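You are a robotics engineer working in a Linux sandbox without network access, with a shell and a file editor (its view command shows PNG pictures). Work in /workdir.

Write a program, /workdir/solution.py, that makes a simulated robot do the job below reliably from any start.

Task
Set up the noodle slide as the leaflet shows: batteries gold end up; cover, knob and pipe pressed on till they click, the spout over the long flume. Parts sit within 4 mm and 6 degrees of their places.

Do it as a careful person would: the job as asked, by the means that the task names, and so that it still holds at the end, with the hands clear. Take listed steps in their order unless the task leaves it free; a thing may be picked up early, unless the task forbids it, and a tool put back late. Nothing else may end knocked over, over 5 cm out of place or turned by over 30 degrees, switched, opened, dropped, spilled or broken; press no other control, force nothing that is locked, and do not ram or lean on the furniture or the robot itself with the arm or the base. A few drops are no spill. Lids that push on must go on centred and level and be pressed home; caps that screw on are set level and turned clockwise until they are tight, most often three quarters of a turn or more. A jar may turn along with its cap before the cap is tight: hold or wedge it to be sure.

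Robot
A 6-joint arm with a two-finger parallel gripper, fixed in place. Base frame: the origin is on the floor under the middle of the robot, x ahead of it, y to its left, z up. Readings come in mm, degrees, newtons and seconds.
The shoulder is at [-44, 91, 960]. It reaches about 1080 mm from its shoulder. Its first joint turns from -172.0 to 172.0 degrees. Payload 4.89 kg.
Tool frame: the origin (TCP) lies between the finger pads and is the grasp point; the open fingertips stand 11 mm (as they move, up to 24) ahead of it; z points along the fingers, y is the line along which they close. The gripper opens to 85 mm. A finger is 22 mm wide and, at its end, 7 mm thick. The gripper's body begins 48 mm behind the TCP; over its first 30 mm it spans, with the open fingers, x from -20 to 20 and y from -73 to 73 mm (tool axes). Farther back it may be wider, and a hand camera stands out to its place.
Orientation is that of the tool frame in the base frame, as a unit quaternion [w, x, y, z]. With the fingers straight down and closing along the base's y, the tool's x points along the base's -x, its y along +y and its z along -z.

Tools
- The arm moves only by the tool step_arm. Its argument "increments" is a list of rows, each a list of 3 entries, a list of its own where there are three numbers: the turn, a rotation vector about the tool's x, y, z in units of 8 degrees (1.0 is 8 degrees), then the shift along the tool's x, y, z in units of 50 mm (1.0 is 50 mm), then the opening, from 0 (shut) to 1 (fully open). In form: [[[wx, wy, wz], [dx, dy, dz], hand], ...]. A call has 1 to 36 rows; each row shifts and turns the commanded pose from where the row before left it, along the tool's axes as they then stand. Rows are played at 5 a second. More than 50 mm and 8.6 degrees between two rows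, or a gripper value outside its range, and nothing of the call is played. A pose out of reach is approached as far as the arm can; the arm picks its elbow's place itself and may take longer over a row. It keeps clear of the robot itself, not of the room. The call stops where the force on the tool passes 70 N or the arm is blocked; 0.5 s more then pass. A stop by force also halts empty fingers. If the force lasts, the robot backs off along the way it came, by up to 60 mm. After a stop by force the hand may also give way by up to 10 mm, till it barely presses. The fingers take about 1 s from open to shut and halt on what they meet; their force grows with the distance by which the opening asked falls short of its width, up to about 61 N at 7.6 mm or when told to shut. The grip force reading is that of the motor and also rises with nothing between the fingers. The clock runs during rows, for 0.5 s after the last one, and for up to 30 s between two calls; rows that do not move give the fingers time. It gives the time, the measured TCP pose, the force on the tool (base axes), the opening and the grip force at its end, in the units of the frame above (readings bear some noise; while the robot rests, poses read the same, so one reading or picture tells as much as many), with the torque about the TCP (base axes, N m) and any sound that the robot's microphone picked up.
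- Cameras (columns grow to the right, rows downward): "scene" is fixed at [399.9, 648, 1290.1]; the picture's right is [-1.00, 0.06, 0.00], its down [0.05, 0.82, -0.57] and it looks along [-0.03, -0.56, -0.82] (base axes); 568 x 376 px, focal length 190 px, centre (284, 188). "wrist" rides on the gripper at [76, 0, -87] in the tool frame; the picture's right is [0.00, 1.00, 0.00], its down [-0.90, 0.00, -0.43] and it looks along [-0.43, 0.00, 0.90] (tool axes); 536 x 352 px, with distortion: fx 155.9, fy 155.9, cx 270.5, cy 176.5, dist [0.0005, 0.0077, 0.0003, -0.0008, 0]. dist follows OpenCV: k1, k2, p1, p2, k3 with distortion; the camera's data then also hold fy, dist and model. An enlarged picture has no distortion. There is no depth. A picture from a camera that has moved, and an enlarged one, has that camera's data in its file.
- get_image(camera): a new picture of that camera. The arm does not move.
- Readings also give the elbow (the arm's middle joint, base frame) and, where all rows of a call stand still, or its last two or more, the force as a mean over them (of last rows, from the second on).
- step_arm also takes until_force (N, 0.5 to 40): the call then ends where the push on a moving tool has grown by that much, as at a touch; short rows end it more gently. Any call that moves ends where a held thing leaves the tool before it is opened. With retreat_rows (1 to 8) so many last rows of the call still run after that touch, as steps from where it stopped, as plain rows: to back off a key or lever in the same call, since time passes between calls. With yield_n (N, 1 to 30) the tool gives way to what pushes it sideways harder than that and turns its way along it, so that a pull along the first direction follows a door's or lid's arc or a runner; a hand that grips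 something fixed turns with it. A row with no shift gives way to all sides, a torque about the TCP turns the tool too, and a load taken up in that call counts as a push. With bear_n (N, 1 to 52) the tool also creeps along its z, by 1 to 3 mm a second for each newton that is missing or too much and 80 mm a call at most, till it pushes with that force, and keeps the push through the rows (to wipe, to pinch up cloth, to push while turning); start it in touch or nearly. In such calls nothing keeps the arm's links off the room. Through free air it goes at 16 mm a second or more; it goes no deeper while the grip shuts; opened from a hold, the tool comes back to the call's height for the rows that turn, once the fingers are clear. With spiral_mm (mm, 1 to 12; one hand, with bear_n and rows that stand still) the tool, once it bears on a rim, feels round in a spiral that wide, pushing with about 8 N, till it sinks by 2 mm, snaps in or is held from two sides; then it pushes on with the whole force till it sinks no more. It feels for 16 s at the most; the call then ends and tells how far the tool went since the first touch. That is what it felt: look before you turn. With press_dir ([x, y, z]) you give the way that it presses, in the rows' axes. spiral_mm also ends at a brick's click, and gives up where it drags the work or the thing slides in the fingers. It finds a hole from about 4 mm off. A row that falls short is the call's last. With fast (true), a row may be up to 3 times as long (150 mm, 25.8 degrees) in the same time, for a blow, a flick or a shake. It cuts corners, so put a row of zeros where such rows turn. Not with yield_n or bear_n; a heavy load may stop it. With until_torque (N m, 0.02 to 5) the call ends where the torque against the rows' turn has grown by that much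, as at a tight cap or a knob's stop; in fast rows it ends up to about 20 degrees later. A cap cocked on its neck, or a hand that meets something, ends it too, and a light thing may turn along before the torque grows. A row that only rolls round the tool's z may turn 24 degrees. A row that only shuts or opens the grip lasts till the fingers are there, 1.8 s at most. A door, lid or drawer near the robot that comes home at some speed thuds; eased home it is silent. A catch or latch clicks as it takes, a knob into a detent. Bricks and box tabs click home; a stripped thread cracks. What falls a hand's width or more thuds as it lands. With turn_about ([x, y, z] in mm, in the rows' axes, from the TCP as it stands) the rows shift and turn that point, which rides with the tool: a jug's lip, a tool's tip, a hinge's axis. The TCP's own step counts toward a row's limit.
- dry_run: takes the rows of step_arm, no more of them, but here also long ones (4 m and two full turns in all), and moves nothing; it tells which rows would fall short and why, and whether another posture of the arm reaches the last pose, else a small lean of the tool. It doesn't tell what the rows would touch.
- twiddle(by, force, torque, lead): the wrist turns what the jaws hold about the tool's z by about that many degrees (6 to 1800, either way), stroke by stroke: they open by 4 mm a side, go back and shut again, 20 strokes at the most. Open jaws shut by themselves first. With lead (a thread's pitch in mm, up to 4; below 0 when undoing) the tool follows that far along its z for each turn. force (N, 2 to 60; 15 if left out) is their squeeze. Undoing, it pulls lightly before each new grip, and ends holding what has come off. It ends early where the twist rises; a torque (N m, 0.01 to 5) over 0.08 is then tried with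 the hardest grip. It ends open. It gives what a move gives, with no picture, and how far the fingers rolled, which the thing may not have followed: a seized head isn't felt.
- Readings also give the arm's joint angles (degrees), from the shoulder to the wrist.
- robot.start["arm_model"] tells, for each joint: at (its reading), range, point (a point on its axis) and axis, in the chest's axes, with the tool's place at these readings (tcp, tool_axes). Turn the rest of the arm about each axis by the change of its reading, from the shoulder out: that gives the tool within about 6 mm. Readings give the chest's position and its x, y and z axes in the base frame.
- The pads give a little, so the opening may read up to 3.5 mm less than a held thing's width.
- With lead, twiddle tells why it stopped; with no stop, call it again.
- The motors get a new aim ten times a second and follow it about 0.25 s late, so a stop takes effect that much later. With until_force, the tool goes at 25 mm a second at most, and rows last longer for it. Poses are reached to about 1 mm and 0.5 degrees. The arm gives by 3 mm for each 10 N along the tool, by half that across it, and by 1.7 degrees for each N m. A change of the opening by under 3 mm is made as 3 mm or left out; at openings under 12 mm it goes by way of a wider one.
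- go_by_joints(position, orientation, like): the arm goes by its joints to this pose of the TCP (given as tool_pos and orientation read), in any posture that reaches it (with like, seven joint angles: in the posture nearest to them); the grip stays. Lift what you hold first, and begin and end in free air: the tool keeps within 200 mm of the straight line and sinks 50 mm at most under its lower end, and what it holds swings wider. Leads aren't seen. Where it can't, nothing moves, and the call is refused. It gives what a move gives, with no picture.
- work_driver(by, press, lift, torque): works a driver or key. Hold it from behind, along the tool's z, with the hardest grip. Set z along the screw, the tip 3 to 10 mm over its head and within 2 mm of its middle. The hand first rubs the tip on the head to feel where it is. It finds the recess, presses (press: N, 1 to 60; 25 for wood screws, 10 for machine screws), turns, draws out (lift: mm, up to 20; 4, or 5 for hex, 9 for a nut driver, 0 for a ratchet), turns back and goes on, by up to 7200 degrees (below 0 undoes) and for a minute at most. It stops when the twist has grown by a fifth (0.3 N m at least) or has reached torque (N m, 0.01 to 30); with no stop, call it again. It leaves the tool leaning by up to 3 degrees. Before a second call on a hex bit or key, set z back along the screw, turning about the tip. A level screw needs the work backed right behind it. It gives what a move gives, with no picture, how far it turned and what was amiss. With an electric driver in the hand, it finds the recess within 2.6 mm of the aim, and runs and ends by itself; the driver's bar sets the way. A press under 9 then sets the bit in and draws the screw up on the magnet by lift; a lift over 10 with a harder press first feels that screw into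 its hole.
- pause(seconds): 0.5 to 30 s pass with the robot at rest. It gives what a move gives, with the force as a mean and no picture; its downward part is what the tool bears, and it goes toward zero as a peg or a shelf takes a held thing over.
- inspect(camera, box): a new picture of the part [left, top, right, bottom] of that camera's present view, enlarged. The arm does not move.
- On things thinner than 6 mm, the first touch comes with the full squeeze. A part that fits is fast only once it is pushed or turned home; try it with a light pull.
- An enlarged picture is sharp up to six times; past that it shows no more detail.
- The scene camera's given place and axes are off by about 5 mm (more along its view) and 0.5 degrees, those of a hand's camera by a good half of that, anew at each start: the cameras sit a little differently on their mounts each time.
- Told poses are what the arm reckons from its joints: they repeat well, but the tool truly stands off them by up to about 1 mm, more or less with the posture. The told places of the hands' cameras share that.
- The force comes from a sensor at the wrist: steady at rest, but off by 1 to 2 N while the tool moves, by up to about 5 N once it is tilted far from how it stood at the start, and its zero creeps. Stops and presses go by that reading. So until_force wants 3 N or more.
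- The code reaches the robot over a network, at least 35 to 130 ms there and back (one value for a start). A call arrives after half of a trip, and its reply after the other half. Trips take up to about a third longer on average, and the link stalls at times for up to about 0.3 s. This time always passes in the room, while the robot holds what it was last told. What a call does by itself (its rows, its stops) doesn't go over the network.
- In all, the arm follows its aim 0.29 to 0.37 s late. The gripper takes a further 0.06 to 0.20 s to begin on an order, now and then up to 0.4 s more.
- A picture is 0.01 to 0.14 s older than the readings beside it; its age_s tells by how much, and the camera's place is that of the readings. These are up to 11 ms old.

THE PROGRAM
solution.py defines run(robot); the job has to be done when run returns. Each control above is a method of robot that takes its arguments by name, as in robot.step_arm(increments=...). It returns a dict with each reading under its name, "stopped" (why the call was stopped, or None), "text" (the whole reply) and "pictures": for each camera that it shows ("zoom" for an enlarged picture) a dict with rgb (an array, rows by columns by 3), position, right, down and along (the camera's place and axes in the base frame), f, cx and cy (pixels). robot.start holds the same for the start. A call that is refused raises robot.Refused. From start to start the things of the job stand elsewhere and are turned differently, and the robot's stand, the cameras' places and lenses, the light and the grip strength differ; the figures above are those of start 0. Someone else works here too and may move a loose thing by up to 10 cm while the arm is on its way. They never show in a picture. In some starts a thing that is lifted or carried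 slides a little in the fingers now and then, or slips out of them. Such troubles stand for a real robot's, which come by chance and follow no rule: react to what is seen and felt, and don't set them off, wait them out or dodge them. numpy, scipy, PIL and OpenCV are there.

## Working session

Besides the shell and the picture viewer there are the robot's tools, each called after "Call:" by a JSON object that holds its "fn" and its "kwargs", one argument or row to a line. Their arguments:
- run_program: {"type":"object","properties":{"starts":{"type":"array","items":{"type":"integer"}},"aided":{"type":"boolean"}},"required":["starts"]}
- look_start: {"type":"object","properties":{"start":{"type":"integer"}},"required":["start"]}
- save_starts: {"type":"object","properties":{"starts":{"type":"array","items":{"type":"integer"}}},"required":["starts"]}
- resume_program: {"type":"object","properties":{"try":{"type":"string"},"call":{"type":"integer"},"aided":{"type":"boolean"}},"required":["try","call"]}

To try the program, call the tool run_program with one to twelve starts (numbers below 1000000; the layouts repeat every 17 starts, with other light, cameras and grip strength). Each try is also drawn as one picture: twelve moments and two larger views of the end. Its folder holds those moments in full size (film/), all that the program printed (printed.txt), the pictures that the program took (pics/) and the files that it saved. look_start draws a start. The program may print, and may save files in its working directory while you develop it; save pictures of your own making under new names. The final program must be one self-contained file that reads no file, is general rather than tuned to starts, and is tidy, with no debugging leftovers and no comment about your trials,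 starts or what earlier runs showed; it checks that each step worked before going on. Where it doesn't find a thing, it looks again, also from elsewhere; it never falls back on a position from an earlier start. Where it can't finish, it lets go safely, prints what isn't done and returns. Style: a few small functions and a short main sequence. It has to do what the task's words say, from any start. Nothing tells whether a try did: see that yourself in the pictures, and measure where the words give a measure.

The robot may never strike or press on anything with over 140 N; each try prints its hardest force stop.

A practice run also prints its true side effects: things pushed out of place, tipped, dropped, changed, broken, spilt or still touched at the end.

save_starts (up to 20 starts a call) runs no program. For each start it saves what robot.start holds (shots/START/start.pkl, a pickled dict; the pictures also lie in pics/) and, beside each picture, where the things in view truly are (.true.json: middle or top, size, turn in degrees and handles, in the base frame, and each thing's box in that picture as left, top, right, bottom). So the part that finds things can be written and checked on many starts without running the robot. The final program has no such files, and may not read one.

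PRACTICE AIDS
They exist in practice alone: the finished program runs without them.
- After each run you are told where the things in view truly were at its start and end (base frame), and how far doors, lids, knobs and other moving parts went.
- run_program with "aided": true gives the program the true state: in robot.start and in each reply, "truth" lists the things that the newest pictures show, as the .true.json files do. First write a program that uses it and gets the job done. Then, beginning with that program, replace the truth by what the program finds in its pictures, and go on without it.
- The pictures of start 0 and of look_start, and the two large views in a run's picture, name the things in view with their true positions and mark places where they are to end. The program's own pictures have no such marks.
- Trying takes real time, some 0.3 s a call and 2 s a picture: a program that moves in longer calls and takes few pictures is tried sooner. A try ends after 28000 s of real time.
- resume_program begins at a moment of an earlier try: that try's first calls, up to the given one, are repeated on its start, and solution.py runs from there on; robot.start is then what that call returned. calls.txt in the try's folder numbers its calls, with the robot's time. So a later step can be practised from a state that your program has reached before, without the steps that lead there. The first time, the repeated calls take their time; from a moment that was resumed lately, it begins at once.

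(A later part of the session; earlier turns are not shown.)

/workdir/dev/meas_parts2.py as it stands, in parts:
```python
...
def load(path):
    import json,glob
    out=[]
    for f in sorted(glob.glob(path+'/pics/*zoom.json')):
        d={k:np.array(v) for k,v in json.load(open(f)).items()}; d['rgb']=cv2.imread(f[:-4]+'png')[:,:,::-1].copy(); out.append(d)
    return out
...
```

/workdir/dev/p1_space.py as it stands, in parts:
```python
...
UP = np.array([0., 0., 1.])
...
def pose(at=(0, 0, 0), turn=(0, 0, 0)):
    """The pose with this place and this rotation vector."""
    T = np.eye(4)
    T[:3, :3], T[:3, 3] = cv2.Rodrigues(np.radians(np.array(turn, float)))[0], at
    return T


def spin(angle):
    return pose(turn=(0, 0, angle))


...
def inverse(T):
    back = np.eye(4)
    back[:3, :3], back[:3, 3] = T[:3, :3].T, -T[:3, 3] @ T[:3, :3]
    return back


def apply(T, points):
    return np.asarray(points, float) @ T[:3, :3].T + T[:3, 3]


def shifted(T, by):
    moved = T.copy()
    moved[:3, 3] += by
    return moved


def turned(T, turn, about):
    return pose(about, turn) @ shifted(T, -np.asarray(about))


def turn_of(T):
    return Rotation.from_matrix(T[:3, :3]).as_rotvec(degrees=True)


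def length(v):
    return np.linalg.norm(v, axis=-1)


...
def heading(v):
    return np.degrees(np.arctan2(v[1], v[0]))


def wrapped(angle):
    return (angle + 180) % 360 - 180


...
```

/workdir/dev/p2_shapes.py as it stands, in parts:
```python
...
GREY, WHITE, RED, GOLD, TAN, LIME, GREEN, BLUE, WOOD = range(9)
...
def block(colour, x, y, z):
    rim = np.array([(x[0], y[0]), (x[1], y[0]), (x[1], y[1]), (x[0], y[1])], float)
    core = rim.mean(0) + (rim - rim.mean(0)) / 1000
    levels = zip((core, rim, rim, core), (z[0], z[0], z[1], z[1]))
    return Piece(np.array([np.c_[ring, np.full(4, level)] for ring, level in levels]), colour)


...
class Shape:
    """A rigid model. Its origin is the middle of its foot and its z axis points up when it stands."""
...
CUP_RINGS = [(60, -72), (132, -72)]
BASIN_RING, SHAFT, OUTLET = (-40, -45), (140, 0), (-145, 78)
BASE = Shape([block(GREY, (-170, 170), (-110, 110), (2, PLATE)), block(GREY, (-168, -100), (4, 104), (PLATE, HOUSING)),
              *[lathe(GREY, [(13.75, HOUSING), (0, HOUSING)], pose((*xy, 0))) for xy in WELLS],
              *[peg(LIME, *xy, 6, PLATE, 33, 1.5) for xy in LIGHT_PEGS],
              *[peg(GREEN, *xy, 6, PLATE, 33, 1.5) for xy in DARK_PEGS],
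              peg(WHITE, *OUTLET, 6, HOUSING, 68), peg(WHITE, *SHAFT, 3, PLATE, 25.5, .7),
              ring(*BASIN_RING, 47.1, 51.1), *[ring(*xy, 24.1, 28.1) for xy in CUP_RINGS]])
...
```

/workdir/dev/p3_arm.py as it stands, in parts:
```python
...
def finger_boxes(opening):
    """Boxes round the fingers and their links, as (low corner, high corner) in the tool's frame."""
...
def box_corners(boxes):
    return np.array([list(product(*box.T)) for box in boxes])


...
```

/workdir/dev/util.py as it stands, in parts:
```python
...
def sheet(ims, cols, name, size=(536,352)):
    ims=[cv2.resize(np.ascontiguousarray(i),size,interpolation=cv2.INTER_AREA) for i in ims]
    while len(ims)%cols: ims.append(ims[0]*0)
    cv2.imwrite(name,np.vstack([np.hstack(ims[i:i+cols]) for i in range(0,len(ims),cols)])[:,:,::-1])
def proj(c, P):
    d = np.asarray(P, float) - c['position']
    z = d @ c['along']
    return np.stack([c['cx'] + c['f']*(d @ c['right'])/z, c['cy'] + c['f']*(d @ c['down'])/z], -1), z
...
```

```bash
cd /workdir
python3 -c "
import sys; sys.path.insert(0,'dev')
from util import *
L=lambda i:pickle.load(open(f'runs/008_start{i}/data.pkl','rb'))
print([t for t in L(8)[0] if 'board' in t['name'] or 'leaf' in t['name']])
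for i in (0,2,7,13,14): print([(t['name'],t['centre'],t['yaw']) for t in L(i)[0] if 'board' in t['name'] or 'leaf' in t['name'] or 'base' in t['name']])
g=lambda i,tag,k:[d for d in L(i)[1] if d['tag']==tag][k]['rgb'][::-1,::-1]
sheet([g(1,'top',0),g(5,'top',1),g(14,'top',1),g(15,'top',2),g(5,'battery cover',0),g(9,'spout pipe',0),g(10,'spout pipe',1),g(13,'first',0),g(8,'top',1)],3,'v.png')
"
```

```text
[]
[('noodle slide base', [685.0, 300.0, 776.0], -90.0)]
[('noodle slide base', [635.0, 200.0, 776.0], -90.0)]
[('noodle slide base', [531.0, 318.0, 776.0], -90.0)]
[('noodle slide base', [691.0, 165.0, 776.0], -85.0)]
[('noodle slide base', [585.0, 200.0, 776.0], -90.0)]
```

View /workdir/v.png

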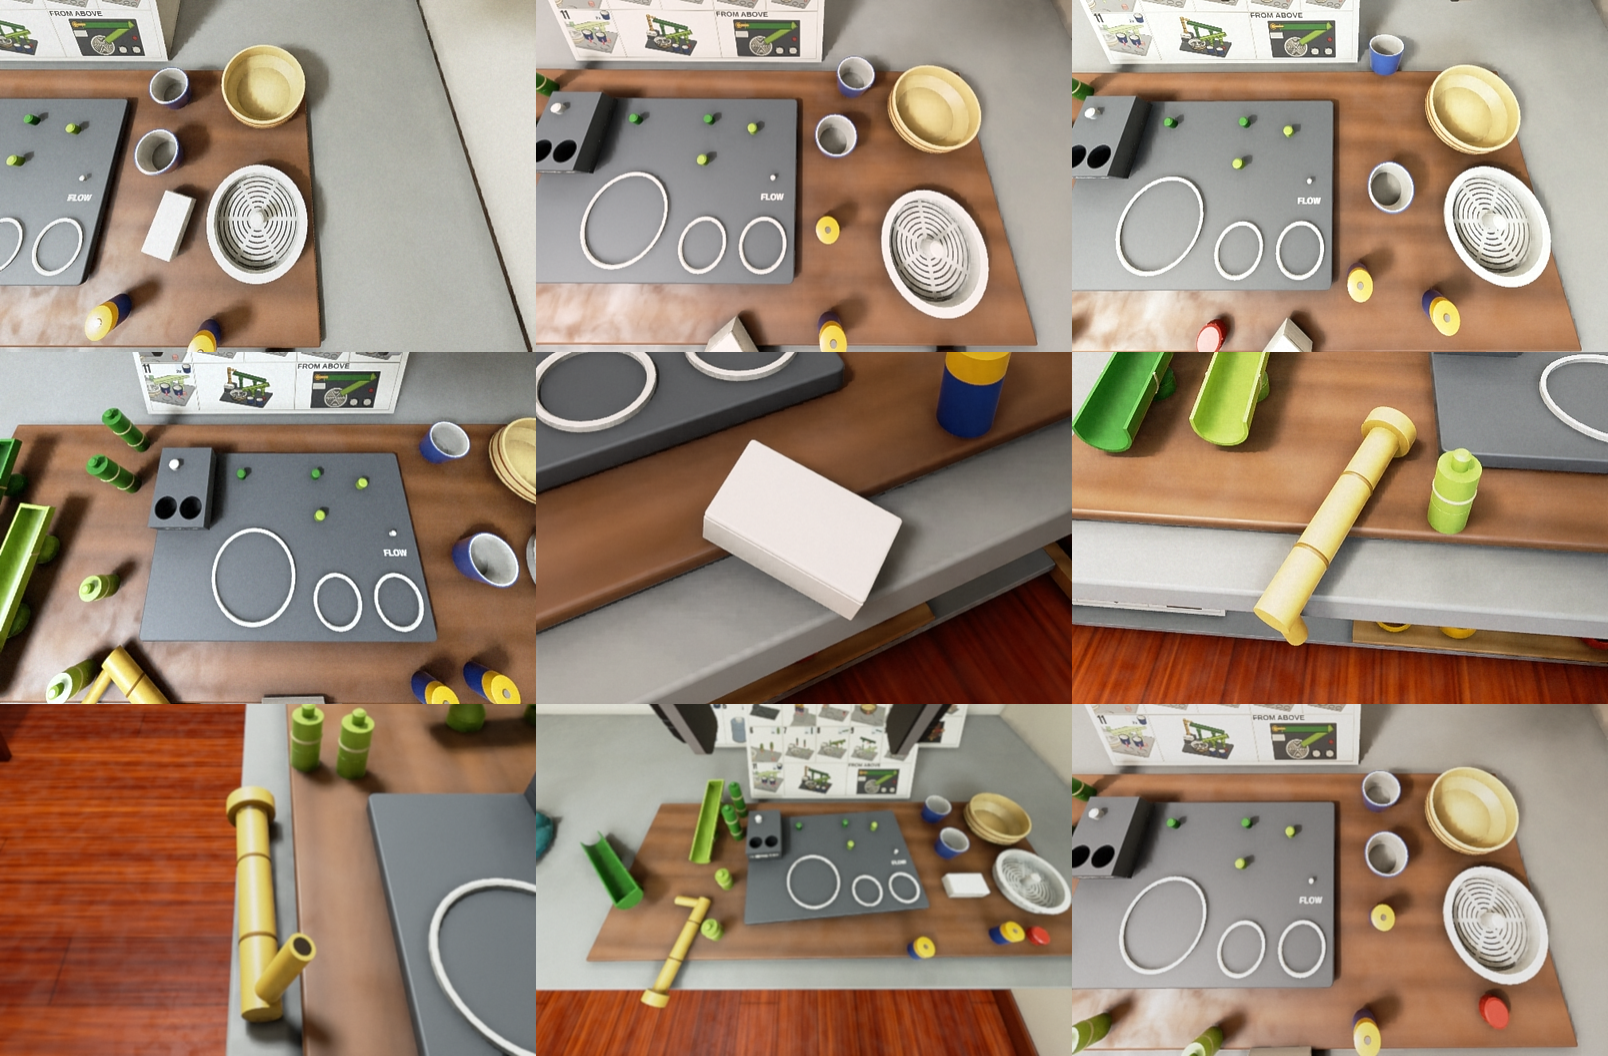

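```bash
cd /workdir; cat > dev/p4_vision.py <<'EOF'


# ---------------------------------------------------------------- pictures

def ramp(x, zero, one):
    return np.clip((x - zero) / (one - zero), 0, 1)


def colour_chances(rgb):
    """For each pixel, how well it suits each colour, from 0 to 1."""
    hue, sat, value = cv2.split(cv2.cvtColor(rgb / 255, cv2.COLOR_RGB2HSV))

    def hued(low, high, soft):
        return ramp(abs(wrapped(hue - (low + high) / 2)), (high - low) / 2 + soft, (high - low) / 2) * ramp(value, .03, .08)

    plain = ramp(sat, .26, .16)
    return np.stack([plain, plain * ramp(value, .3, .75), hued(-10, 9, 5) * ramp(sat, .4, .55),
                     hued(38, 54, 6) * ramp(sat, .25, .5), hued(38, 54, 6) * ramp(sat, .15, .25),
                     hued(63, 88, 8) * ramp(sat, .15, .3), hued(102, 145, 12) * ramp(sat, .15, .3),
                     hued(210, 245, 12) * ramp(sat, .2, .35), hued(14, 30, 6) * ramp(sat, .12, .25)])


class View:
    """An enlarged picture of the hand's camera, with the hand as it stood."""

    def __init__(self, picture, tool, opening, mount):
        self.rgb = cv2.GaussianBlur(picture["rgb"].astype(np.float32), (0, 0), .7)
        self.colours = colour_chances(self.rgb)
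        self.focal, self.centre = picture["f"], np.array([picture["cx"], picture["cy"]]) - .5
        self.size = np.array(self.rgb.shape[1::-1])
        axes = np.array([picture["right"], picture["down"], picture["along"]]).T
        self.told = pose(picture["position"], Rotation.from_matrix(axes).as_rotvec(degrees=True))
        self.camera = self.told @ mount
        self.tool = tool
        fingers = Shape([block(GREY, *box.T) for box in finger_boxes(opening)])
        self.fingers = apply(tool, fingers.corners)[fingers.faces]
        self.free = np.ones(self.rgb.shape[:2], np.float32)
        for box in box_corners(finger_boxes(opening)):
            cv2.fillConvexPoly(self.free, cv2.convexHull(self.project(apply(tool, box))[0].astype(np.int32)), 0)

    def project(self, points):
        local = apply(inverse(self.camera), points)
        depth = np.maximum(local[..., 2], 1)
        return local[..., :2] / depth[..., None] * self.focal + self.centre, depth

    def shows(self, pixels, margin=0):
        return ((pixels >= margin) & (pixels <= self.size - 1 - margin)).all(-1)

    def scale(self, point):
        """Pixels to a mm at this point."""
        return self.focal / self.project(point)[1]


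def sample(image, pixels):
    """The image's values at these pixels; 0 outside it."""
    flat = np.asarray(pixels, np.float32).reshape(-1, 2)
    grid = np.pad(flat, ((0, -len(flat) % 256 or 256), (0, 0))).reshape(-1, 256, 2)
    values = cv2.remap(image, grid, None, cv2.INTER_LINEAR).reshape(-1, *image.shape[2:])
    return values[:len(flat)].reshape(*pixels.shape[:-1], *image.shape[2:])


# ---------------------------------------------------------------- fitting a model to the edges in pictures

def cross2(a, b):
    return a[..., 0] * b[..., 1] - a[..., 1] * b[..., 0]


def hidden(view, points, triangles):
    """Which of the points lie behind one of the triangles."""
    if not len(points):
        return np.zeros(0, bool)
    pixels, depth = view.project(points)
    corners, away = view.project(triangles)
    area = cross2(corners[:, 1] - corners[:, 0], corners[:, 2] - corners[:, 0])
    near = (area < -.05) & (away.min(1) > 5) & (away.min(1) < depth.max())
    near &= (corners.max(1) > pixels.min(0)).all(1) & (corners.min(1) < pixels.max(0)).all(1)
    a, b = corners[near][:, [1, 2, 0]], corners[near][:, [2, 0, 1]]
    lines = np.stack([a[..., 1] - b[..., 1], b[..., 0] - a[..., 0], cross2(a, b)]) / area[near, None]
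    spots = np.c_[pixels, np.ones(len(pixels))].astype(np.float32)
    share = [spots @ lines[..., k].astype(np.float32) for k in range(3)]
    nearness = spots @ (lines / away[near]).sum(2).astype(np.float32)
    covered = np.minimum(np.minimum(share[0], share[1]), share[2]) >= 0
    return (covered & (nearness > 1 / np.maximum(depth[:, None] - .8, .1))).any(1)


@dataclass
class Outline:
    """Points on the lines that a model shows in a view."""
    points: np.ndarray
    normals: np.ndarray
    colours: np.ndarray
    is_border: np.ndarray


def outline(shape, T, view, screens, count=220):
    """The model's visible lines, with the points in the model's frame. Screens are triangles that may hide it."""
    corners = apply(T, shape.corners)
    pixels = view.project(corners)[0]
    faces = pixels[shape.faces]
    facing = cross2(faces[:, 1] - faces[:, 0], faces[:, 2] - faces[:, 0]) < 0
    ends, sides, crease = shape.edges
    border = facing[sides[:, 0]] != facing[sides[:, 1]]
    drawn = np.flatnonzero(border | crease & facing[sides].any(1))
    inside = np.clip(pixels, 0, view.size)
    spans = length(inside[ends[drawn, 1]] - inside[ends[drawn, 0]])
    spans = np.where(spans > 0, length(pixels[ends[drawn, 1]] - pixels[ends[drawn, 0]]), 0).clip(1e-6, 1500)
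    marks = np.arange(1, spans.sum(), max(3, spans.sum() / count))
    which = np.searchsorted(np.cumsum(spans), marks)
    share, edge = ((np.cumsum(spans)[which] - marks) / spans[which])[:, None], drawn[which]
    points = shape.corners[ends[edge, 0]] * share + shape.corners[ends[edge, 1]] * (1 - share)
    seen = view.shows(view.project(apply(T, points))[0], 4)
    seen[seen] = ~hidden(view, apply(T, points[seen]), np.r_[corners[shape.faces], view.fingers, screens])
    points, edge = points[seen], edge[seen]
    along = pixels[ends[edge, 1]] - pixels[ends[edge, 0]]
    face = np.where(facing[sides[edge, 0]], sides[edge, 0], sides[edge, 1])
    normals = along[:, ::-1] * (1, -1) / length(along)[:, None]
    normals *= np.where(((pixels[ends[edge, 0]] - faces[face].mean(1)) * normals).sum(1) < 0, -1, 1)[:, None]
    return Outline(points, normals, shape.face_colours[face], border[edge])


def nearest_edges(view, lines, pixels, reach):
    """For each outline point: how far along its normal the picture has a fitting edge, and how sure that is."""
    steps = np.arange(-int(reach) - 3, int(reach) + 3.1, .5)
    probes = pixels[:, None] + steps[:, None] * lines.normals[:, None]
    aside = (lines.normals[:, ::-1] * (1.5, -1.5))[:, None]
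    profile = sum(sample(view.rgb, probes + k * aside) for k in (-1, 0, 1)) / 3
    slope = length(profile[:, 2:] - profile[:, :-2]) / (profile[:, 1:-1].max(2) + 60) * 200
    own = np.zeros(probes.shape[:2])
    for colour in np.unique(lines.colours):
        own[lines.colours == colour] = sample(view.colours[colour], probes[lines.colours == colour])
    before, peak, after = slope[:, 2:-4], slope[:, 3:-3], slope[:, 4:-2]
    within, beyond = own[:, :-8], own[:, 8:]
    suits = (.1 + .9 * within) * np.where(lines.is_border[:, None], 1 - .6 * beyond, .6)
    sure = ramp(peak, 1.5, 8) * (peak >= before) * (peak >= after) * view.shows(probes[:, 4:-4], 2)
    best = np.argmax(sure * suits * peak ** .25 * np.exp(-(steps[4:-4] / reach) ** 2), 1)
    row = np.arange(len(pixels))
    a, b, c = before[row, best], peak[row, best], after[row, best]
    offset = steps[4:-4][best] + np.clip((a - c) / np.minimum(a - 2 * b + c, -1e-6), -1, 1) / 4
    return offset, sure[row, best] * (.2 + .8 * within[row, best])


def edge_terms(shape, T, view, lines, reach):
    """The gaps between outline and edges in mm, their weights, and how they change with the model's pose and the
    camera's. The model turns about its middle."""
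    points = apply(T, lines.points)
    pixels, depth = view.project(points)
    scale = view.focal / depth
    offset, weight = nearest_edges(view, lines, pixels, max(2, reach * scale.mean()))
    across = np.c_[lines.normals, -((pixels - view.centre) * lines.normals).sum(1) / view.focal]
    pull = across @ view.camera[:3, :3].T
    by_model = np.c_[pull, np.radians(np.cross(points - apply(T, shape.middle), pull))]
    by_camera = -np.c_[across, np.radians(np.cross(apply(inverse(view.camera), points), across))]
    return offset / scale, weight, np.c_[by_model, by_camera], 1 / scale


def fit(shape, T, views, screens, reach=6, slack=(20, 20, 20, 20, 20, 20), calibrate=False):
    """Moves the model onto the edges in the views. Slack tells how far it's expected to shift and turn.
    With calibrate, the camera's place on the hand is adjusted as well."""
    start = T
    give = np.r_[slack, np.array([8, 8, 8, 1, 1, 1]) * (1 if calibrate else 1e-6)]
    for turn, span in enumerate(np.geomspace(reach, .8, 4 + int(reach / 1.5))):
        if turn % 2 == 0:
            outlines = [(view, outline(shape, T, view, screens)) for view in views]
        terms = [edge_terms(shape, T, view, lines, span) for view, lines in outlines if len(lines.points)]
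        if not terms:
            break
        gap, weight, change, grain = (np.concatenate(column) for column in zip(*terms))
        gone = np.r_[apply(T, shape.middle) - apply(start, shape.middle), turn_of(T @ inverse(start)), np.zeros(6)]
        step = np.zeros(12)
        for _ in range(5):
            trust = weight / (1 + ((gap - change @ step) / (.25 * span + .3 * grain)) ** 2) / (.6 + 2 * grain) ** 2
            step = np.linalg.solve(change.T @ (change * trust[:, None]) + np.diag(give ** -2),
                                   change.T @ (trust * gap) - gone / give ** 2)
        T = shifted(turned(T, step[3:6], apply(T, shape.middle)), step[:3])
        for view in views if calibrate else ():
            view.camera = view.camera @ pose(step[6:9], step[9:])
    return T


def agreement(shape, T, views, screens):
    """The share of the model's visible lines that lie on edges of the right colour, and how many were looked at."""
    marks = [np.zeros(0)]
    for view in views:
        lines = outline(shape, T, view, screens)
        if len(lines.points):
            gap, weight, _, grain = edge_terms(shape, T, view, lines, 1)
            marks.append(weight * ramp(abs(gap), .5 + 1.2 * grain, .3 + .5 * grain))
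    marks = np.concatenate(marks)
    return marks.sum() / max(len(marks), 1), len(marks)


NO_SCREENS = np.zeros((0, 3, 3))
LEVEL = (30, 30, 30, .05, .05, 20)


# ---------------------------------------------------------------- searching

def seen_from_above(views, image_of, middle, half, grain):
    """The mean of the views' images on the level plane through middle; rows run along x and columns along y."""
    steps = np.arange(-half, half + .1, grain)
    plane = middle + np.stack(np.meshgrid(steps, steps, [0.], indexing="ij"), -1)[:, :, 0]
    total, count = 0, 1e-3
    for view in views:
        pixels = view.project(plane)[0]
        free = sample(view.free, pixels)
        total, count = total + sample(image_of(view), pixels) * free, count + free
    return plane, (total / count).astype(np.float32)


def match_flat(plane, image, pattern, half, yaws):
    """Where and how turned a pattern, given as a function of x and y, matches an image of the plane best."""
    grain = plane[1, 0, 0] - plane[0, 0, 0]
    border = int(half / grain)
    steps = np.arange(-border, border + 1) * grain
    patch = np.stack(np.meshgrid(steps, steps, [0.], indexing="ij"), -1)[:, :, 0]
    image = cv2.copyMakeBorder(image, *[border] * 4, cv2.BORDER_CONSTANT)
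    found = []
    for yaw in yaws:
        template = pattern(*apply(spin(-yaw), patch)[..., :2].transpose(2, 0, 1)).astype(np.float32)
        scores = cv2.matchTemplate(image, template / template.clip(0).sum(), cv2.TM_CCORR)
        found.append((scores.max(), yaw, plane[np.unravel_index(scores.argmax(), scores.shape)]))
    score, yaw, at = max(found, key=lambda entry: entry[0])
    return score, pose(at) @ spin(yaw)


def ring_pattern(x, y):
    rings = [(BASIN_RING, 49), (CUP_RINGS[0], 26), (CUP_RINGS[1], 26)]
    off = np.min([abs(np.hypot(x - cx, y - cy) - radius) for (cx, cy), radius in rings], 0)
    return np.exp(-(off / 4) ** 2) - np.exp(-(off / 12) ** 2) / 3


def search_base(view, around):
    """The base's pose from its three white rings, or None."""
    found = []
    for rise in (0, -20, 20):
        plane, image = seen_from_above([view], lambda v: v.rgb.min(2) / 255, around + UP * rise, 450, 2.5)
        found.append(match_flat(plane, image, ring_pattern, 200, range(0, 360, 3)))
    score, T = max(found, key=lambda entry: entry[0])
    return shifted(T, (0, 0, -19.6)) if score > .05 else None
EOF
cat > dev/off.py <<'EOF'
import sys,pickle,time,glob; sys.path.insert(0,'/workdir/dev')
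from util import sheet
src=''.join(open(f).read() for f in sorted(glob.glob('/workdir/dev/p[0-9]_*.py')))
exec(compile(src,'sol','exec'))
STARTS=(0,1,2,5,6,7,8,9,10,13,14,15)
def load(i,mount=np.eye(4)):
    T,D=pickle.load(open(f'/workdir/runs/008_start{i}/data.pkl','rb'))
    V=[]
    for d in D:
        v=View(d,d['T'],d['w'],mount); v.tag=d['tag']; v.raw=d['rgb']; V.append(v)
    return T,V
def draw(v,items,screens=NO_SCREENS,flip=True):
    im=(v.raw if hasattr(v,'raw') else v.rgb.astype(np.uint8)).copy()
    for s,T in items:
        for p in v.project(apply(T,outline(s,T,v,screens,900).points))[0]: im[int(round(p[1])),int(round(p[0]))]=(255,0,255)
    return im[::-1,::-1] if flip else im
EOF
cat > dev/t_cal.py <<'EOF'
from off import *
out={}
for i in STARTS:
    T,V=load(i); t0=time.time(); b=[t for t in T if 'base' in t['name']][0]
    B=search_base(V[0],np.array([600,220,762.])); t1=time.time()
    B0=B; cal=[v for v in V if v.tag in('cal','first')]
    B=fit(BASE,B,cal[:1],NO_SCREENS,8,LEVEL)
    B=fit(BASE,B,cal,NO_SCREENS,12,LEVEL,True); B=fit(BASE,B,cal,NO_SCREENS,3,LEVEL,True)
    M=inverse(cal[0].told)@cal[0].camera; out[i]=(B,M)
    print(i,(B0[:3,3]-[*b['centre'][:2],742]).round(1),round(heading(B0[:3,0])),'->',(B[:3,3]-[*b['centre'][:2],742]).round(2),round(heading(B[:3,0]),2),'mount',M[:3,3].round(1),turn_of(M).round(2),np.round([agreement(BASE,B,[v],NO_SCREENS)[0] for v in cal],2),round(t1-t0,1),round(time.time()-t1,1))
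pickle.dump(out,open('cal.pkl','wb'))
EOF
cd dev; python3 t_cal.py
```

```text
0 [0.  5.  0.4] -90 -> [0.64 1.02 1.77] -89.84 mount [-3.   1.1 -2.5] [-0.04  0.15 -0.34] [0.83 0.78 0.75 0.72 0.76 0.83 0.81] 1.7 0.4
1 [-2.5  2.5  0.4] -90 -> [-0.11  0.29  0.64] -89.64 mount [-2.2  1.6  3.7] [ 0.16  0.11 -0.4 ] [0.89 0.85 0.82 0.78 0.85 0.82 0.87] 1.6 0.3
2 [-2.5  2.5  0.4] -90 -> [0.37 1.69 0.96] -89.69 mount [-3.5  0.6  4.1] [-0.04  0.24 -0.15] [0.82 0.82 0.75 0.74 0.78 0.81 0.8 ] 1.5 0.3
5 [-2.5  2.5  0.4] -90 -> [-0.34 -0.07  0.9 ] -89.92 mount [ 0.9 -0.7 -0.3] [-0.23 -0.37 -0.07] [0.89 0.86 0.82 0.83 0.81 0.83 0.85] 1.5 0.3
6 [0.  2.5 0.4] -90 -> [-0.38  0.68  1.17] -90.12 mount [-0.3  1.2 -2.2] [-0.21 -0.25  0.34] [0.89 0.84 0.73 0.82 0.84 0.82] 1.5 0.3
7 [-1.  -0.5  0.4] -90 -> [-0.16 -0.18  1.51] -89.57 mount [ 1.   2.2 -3.4] [-0.14 -0.03  0.03] [0.85 0.88 0.83 0.84 0.87 0.8  0.84] 1.5 0.3
8 [2.5 0.  0.4] -90 -> [ 2.33 -0.13  0.56] -89.73 mount [1.6 1.2 1.3] [ 0.08  0.05 -0.39] [0.86 0.84 0.72 0.8  0.8  0.84 0.84] 1.5 0.3
9 [5.  0.  0.4] -90 -> [ 0.9  -0.12  0.22] -89.88 mount [ 0.2  0.8 -2.5] [0.29 0.09 0.04] [0.85 0.84 0.83 0.79 0.82 0.86 0.83] 1.5 0.3
10 [0.  0.  0.4] -90 -> [0.76 0.33 1.24] -89.88 mount [-0.8 -3.3  5.4] [-0.01 -0.15  0.06] [0.86 0.83 0.76 0.82 0.77 0.83] 1.5 0.3
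13 [-1.   0.   0.4] -87 -> [0.58 0.97 1.2 ] -85.58 mount [-0.5 -0.1  4.1] [-0.18 -0.19  0.04] [0.77 0.83 0.74 0.8  0.81 0.79 0.87] 1.5 0.3
14 [-5.   0.   0.4] -90 -> [ 1.08 -0.15  1.28] -89.86 mount [0.4 2.7 6. ] [-0.15 -0.15 -0.01] [0.91 0.85 0.8  0.71 0.83 0.87 0.83] 1.5 0.3
15 [-5.  -2.5  0.4] -90 -> [-0.32 -0.14  1.8 ] -90.01 mount [1.5 4.4 3.3] [-0.   -0.09  0.22] [0.87 0.86 0.74 0.81 0.84 0.83] 1.6 0.3
```

```bash
cd /workdir; ls -la . dev; cat dev/p1_space.py dev/p2_shapes.py
```

```text
.:
total 9348
drwxr-xr-x  7 agent agent    4096 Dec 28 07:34 .
drwxr-xr-x 22 root  root     4096 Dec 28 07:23 ..
drwxr-xr-x  2 agent agent    4096 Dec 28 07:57 dev
-rw-r--r--  1 agent agent   25280 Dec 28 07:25 layouts.txt
-rw-r--r--  1 agent agent 3014136 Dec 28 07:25 m0.png
-rw-r--r--  1 agent agent 2761413 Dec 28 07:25 m1.png
drwxr-xr-x  2 agent agent    4096 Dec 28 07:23 pics
drwxr-xr-x 20 agent agent    4096 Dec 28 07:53 runs
drwxr-xr-x 19 agent agent    4096 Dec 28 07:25 shots
-rw-r--r--  1 agent agent   14169 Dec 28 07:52 solution.py
drwxr-xr-x  3 agent agent    4096 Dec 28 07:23 start0
-rw-r--r--  1 agent agent 2552062 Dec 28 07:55 v.png
-rw-r--r--  1 agent agent 1158959 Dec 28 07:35 v2.png

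dev:
total 100
drwxr-xr-x 2 agent agent  4096 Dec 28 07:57 .
drwxr-xr-x 7 agent agent  4096 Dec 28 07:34 ..
-rw-r--r-- 1 agent agent  4010 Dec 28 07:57 cal.pkl
-rw-r--r-- 1 agent agent   176 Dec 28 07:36 cal16.npy
-rw-r--r-- 1 agent agent  2554 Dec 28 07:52 collect.py
-rw-r--r-- 1 agent agent  4610 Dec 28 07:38 exp0.py
-rw-r--r-- 1 agent agent  5990 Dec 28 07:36 meas.py
-rw-r--r-- 1 agent agent  1576 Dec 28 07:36 meas_base.py
-rw-r--r-- 1 agent agent  1457 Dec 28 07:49 meas_fl.py
-rw-r--r-- 1 agent agent  2066 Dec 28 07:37 meas_parts.py
-rw-r--r-- 1 agent agent  2682 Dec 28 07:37 meas_parts2.py
-rw-r--r-- 1 agent agent  2471 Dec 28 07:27 motion0.py
-rw-r--r-- 1 agent agent   767 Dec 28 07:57 off.py
-rw-r--r-- 1 agent agent  2024 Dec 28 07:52 p1_space.py
-rw-r--r-- 1 agent agent  6419 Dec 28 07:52 p2_shapes.py
-rw-r--r-- 1 agent agent  3172 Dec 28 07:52 p3_arm.py
-rw-r--r-- 1 agent agent 12317 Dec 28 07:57 p4_vision.py
-rw-r--r-- 1 agent agent   768 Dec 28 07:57 t_cal.py
-rw-r--r-- 1 agent agent  1447 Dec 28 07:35 util.py
"""Sets up the noodle slide in the leaflet's order.

Every part is found by fitting its model to the hand camera's pictures, taken with a grasp that suits both where it
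lies and where it goes, measured again in the fingers, seated by feel, and looked at once more in its place.
Lengths are in mm and angles in degrees. A pose is a 4 x 4 matrix in the robot's base frame.
"""
from dataclasses import dataclass
from functools import cached_property
from itertools import product

import cv2
import numpy as np
from scipy import ndimage
from scipy.spatial.transform import Rotation

# ---------------------------------------------------------------- poses

UP = np.array([0., 0., 1.])


class Trouble(Exception):
    """A step didn't go as planned."""


def pose(at=(0, 0, 0), turn=(0, 0, 0)):
    """The pose with this place and this rotation vector."""
    T = np.eye(4)
    T[:3, :3], T[:3, 3] = cv2.Rodrigues(np.radians(np.array(turn, float)))[0], at
    return T


def spin(angle):
    return pose(turn=(0, 0, angle))


def pitch(angle):
    return pose(turn=(0, angle, 0))


def inverse(T):
    back = np.eye(4)
    back[:3, :3], back[:3, 3] = T[:3, :3].T, -T[:3, 3] @ T[:3, :3]
    return back


def apply(T, points):
    return np.asarray(points, float) @ T[:3, :3].T + T[:3, 3]


def shifted(T, by):
    moved = T.copy()
    moved[:3, 3] += by
    return moved


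def turned(T, turn, about):
    return pose(about, turn) @ shifted(T, -np.asarray(about))


def turn_of(T):
    return Rotation.from_matrix(T[:3, :3]).as_rotvec(degrees=True)


def length(v):
    return np.linalg.norm(v, axis=-1)


def angle_between(a, b):
    return np.degrees(np.arctan2(length(np.cross(a, b)), np.dot(a, b)))


def turn_onto(a, b):
    """The shortest turn that brings direction a onto direction b."""
    axis = np.cross(a, b)
    return axis / max(length(axis), 1e-9) * angle_between(a, b)


def heading(v):
    return np.degrees(np.arctan2(v[1], v[0]))


def wrapped(angle):
    return (angle + 180) % 360 - 180


DOWN = pitch(180)


# ---------------------------------------------------------------- models of the parts

GREY, WHITE, RED, GOLD, TAN, LIME, GREEN, BLUE, WOOD = range(9)


@dataclass
class Piece:
    """A surface through rings of corners; it faces outward where the rings run anticlockwise and rise."""
    rings: np.ndarray
    colour: int

    @property
    def corners(self):
        return self.rings.reshape(-1, 3)

    @property
    def faces(self):
        rings, n = self.rings.shape[:2]
        a = np.arange((rings - 1) * n)
        b = a - a % n + (a + 1) % n
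        return np.r_[np.c_[a, b, b + n], np.c_[a, b + n, a + n]]


def lathe(colour, profile, at=np.eye(4), sides=24):
    """A round piece from its profile of (radius, height)."""
    a = np.arange(sides) * 2 * np.pi / sides
    rings = [np.c_[np.cos(a), np.sin(a), np.ones(sides)] * (max(r, .01), max(r, .01), z) for r, z in profile]
    return Piece(apply(at, rings), colour)


def block(colour, x, y, z):
    rim = np.array([(x[0], y[0]), (x[1], y[0]), (x[1], y[1]), (x[0], y[1])], float)
    core = rim.mean(0) + (rim - rim.mean(0)) / 1000
    levels = zip((core, rim, rim, core), (z[0], z[0], z[1], z[1]))
    return Piece(np.array([np.c_[ring, np.full(4, level)] for ring, level in levels]), colour)


def peg(colour, x, y, radius, foot, top, bevel=1.):
    profile = [(radius, foot), (radius, top - bevel), (radius - bevel, top), (0, top)]
    return lathe(colour, profile, pose((x, y, 0)), 16)


def ring(x, y, inner, outer):
    return lathe(WHITE, [(outer, 16), (outer, 19.6), (inner, 19.6), (inner, 16)], pose((x, y, 0)), 48)


def flume(colour, back, front, span):
    """A sloping half pipe, closed at the back, on two sockets that are span apart."""
    a = np.linspace(0, np.pi, 11)
    arc = np.c_[-np.cos(a), -np.sin(a)]
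    cuts = [(back, .01, .001), (back, 19, .001), (back + 4, 19, .001), (back + 4, 19, 16), (front, 19, 16),
            (front, 17.51, 17.49)]
    rings = [np.c_[np.full(22, x), np.r_[arc * outer, arc[::-1] * inner]] for x, outer, inner in cuts]
    feet = [lathe(colour, [(6.5, 0), (15, 0), (15, 14), (7, 30 - x * .105)], pose((x, 0, 0)), 20)
            for x in (-span / 2, span / 2)]
    return [Piece(apply(pose((0, 0, 48), (0, 6, 0)), rings), colour), *feet]


def pillar(colour, height):
    body = lathe(colour, [(7, 0), (12, 0), (12, height), (0, height)])
    return [body, peg(colour, 0, 0, 5, height, height + 11, 2)]


class Shape:
    """A rigid model. Its origin is the middle of its foot and its z axis points up when it stands."""

    def __init__(self, pieces):
        self.pieces = pieces
        starts = np.cumsum([0] + [len(p.corners) for p in pieces])
        self.corners = np.vstack([p.corners for p in pieces])
        self.faces = np.vstack([p.faces + start for p, start in zip(pieces, starts)])
        self.face_colours = np.concatenate([np.full(len(p.faces), p.colour) for p in pieces])
        self.middle = (self.corners.min(0) + self.corners.max(0)) / 2
        self.radius = length(self.corners - self.middle).max()

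    @cached_property
    def edges(self):
        """The edges that can show as lines: their ends, their two faces, and whether they are creases."""
        a, b, c = self.corners[self.faces].transpose(1, 0, 2)
        normals = np.cross(b - a, c - a)
        normals /= np.maximum(length(normals), 1e-12)[:, None]
        beside = {}
        for face, (i, j, k) in enumerate(self.faces.tolist()):
            for ends in ((i, j), (j, k), (k, i)):
                beside.setdefault(tuple(sorted(ends)), []).append(face)
        ends, sides = np.array(list(beside)), np.array([(f[0], f[-1]) for f in beside.values()])
        flatness = np.where(sides[:, 0] == sides[:, 1], 0, (normals[sides[:, 0]] * normals[sides[:, 1]]).sum(1))
        keep = (flatness < .9999) & (length(self.corners[ends[:, 0]] - self.corners[ends[:, 1]]) > .3)
        return ends[keep], sides[keep], flatness[keep] < .8

    @cached_property
    def skin(self):
        """Points all over the surface, about 3 mm apart."""
        points = []
        for a, b, c in self.corners[self.faces]:
            n = int(max(length(b - a), length(c - b), length(a - c)) / 2) + 1
            u, v = np.array([(i, j) for i in range(n + 1) for j in range(n + 1 - i)]).T / n
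            points.append(a + u[:, None] * (b - a) + v[:, None] * (c - a))
        points = np.vstack(points)
        return points[np.unique(np.round(points / 2.5), axis=0, return_index=True)[1]]


PLATE, HOUSING = 16, 56
WELLS = [(-149.5, 26), (-118.5, 26)]
LIGHT_PEGS = [(46, 20.6), (108.4, 62.2)]
DARK_PEGS = [(-60, 75), (45, 75)]
CUP_RINGS = [(60, -72), (132, -72)]
BASIN_RING, SHAFT, OUTLET = (-40, -45), (140, 0), (-145, 78)

BASE = Shape([block(GREY, (-170, 170), (-110, 110), (2, PLATE)), block(GREY, (-168, -100), (4, 104), (PLATE, HOUSING)),
              *[lathe(GREY, [(13.75, HOUSING), (0, HOUSING)], pose((*xy, 0))) for xy in WELLS],
              *[peg(LIME, *xy, 6, PLATE, 33, 1.5) for xy in LIGHT_PEGS],
              *[peg(GREEN, *xy, 6, PLATE, 33, 1.5) for xy in DARK_PEGS],
              peg(WHITE, *OUTLET, 6, HOUSING, 68), peg(WHITE, *SHAFT, 3, PLATE, 25.5, .7),
              ring(*BASIN_RING, 47.1, 51.1), *[ring(*xy, 24.1, 28.1) for xy in CUP_RINGS]])
BATTERY = Shape([lathe(BLUE, [(0, 0), (13, 0), (13, 33)]), lathe(GOLD, [(13, 33), (13, 47.7), (0, 47.7)])])
KNOB = Shape([lathe(RED, [(0, 8), (3.8, 8), (3.8, 0), (13, 0), (13, 16), (11, 18), (0, 18)])])
COVER = Shape([block(WHITE, (-33, 33), (-18, 18), (0, 25.6))])
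BASIN = Shape([lathe(TAN, [(0, 0), (45, 0), (45, 5.5), (60, 20), (60, 48), (57, 48), (57, 21), (42, 6), (0, 6)],
                     sides=40)])
STRAINER = Shape([lathe(WHITE, [(0, 0), (48.4, 0), (55, 21.6), (61.2, 21.6), (61.2, 24.5), (52.5, 24.5), (48.8, 2.4),
                                (0, 2.4)], sides=40), peg(WHITE, 0, 0, 8, 2.4, 36, 2)])
SHORT_PILLAR, TALL_PILLAR = Shape(pillar(LIME, 48)), Shape(pillar(GREEN, 105))
SHORT_FLUME, LONG_FLUME = Shape(flume(LIME, -84, 113, 75)), Shape(flume(GREEN, -106, 132, 105))
PIPE = Shape([lathe(GOLD, [(7, 0), (18, 0), (18, 12), (11, 12)]), lathe(GOLD, [(11, 12), (11, 150), (0, 150)]),
              lathe(GOLD, [(7, 10), (7, 53.5), (0, 53.5)], pose((0, 0, 142), (0, 95, 0)), 16)])
CUP = Shape([lathe(BLUE, [(0, 0), (23, 0), (28, 46), (26.7, 46)], sides=32),
             lathe(WHITE, [(26.7, 46), (25, 46), (20.5, 4), (0, 4)], sides=32)])
```

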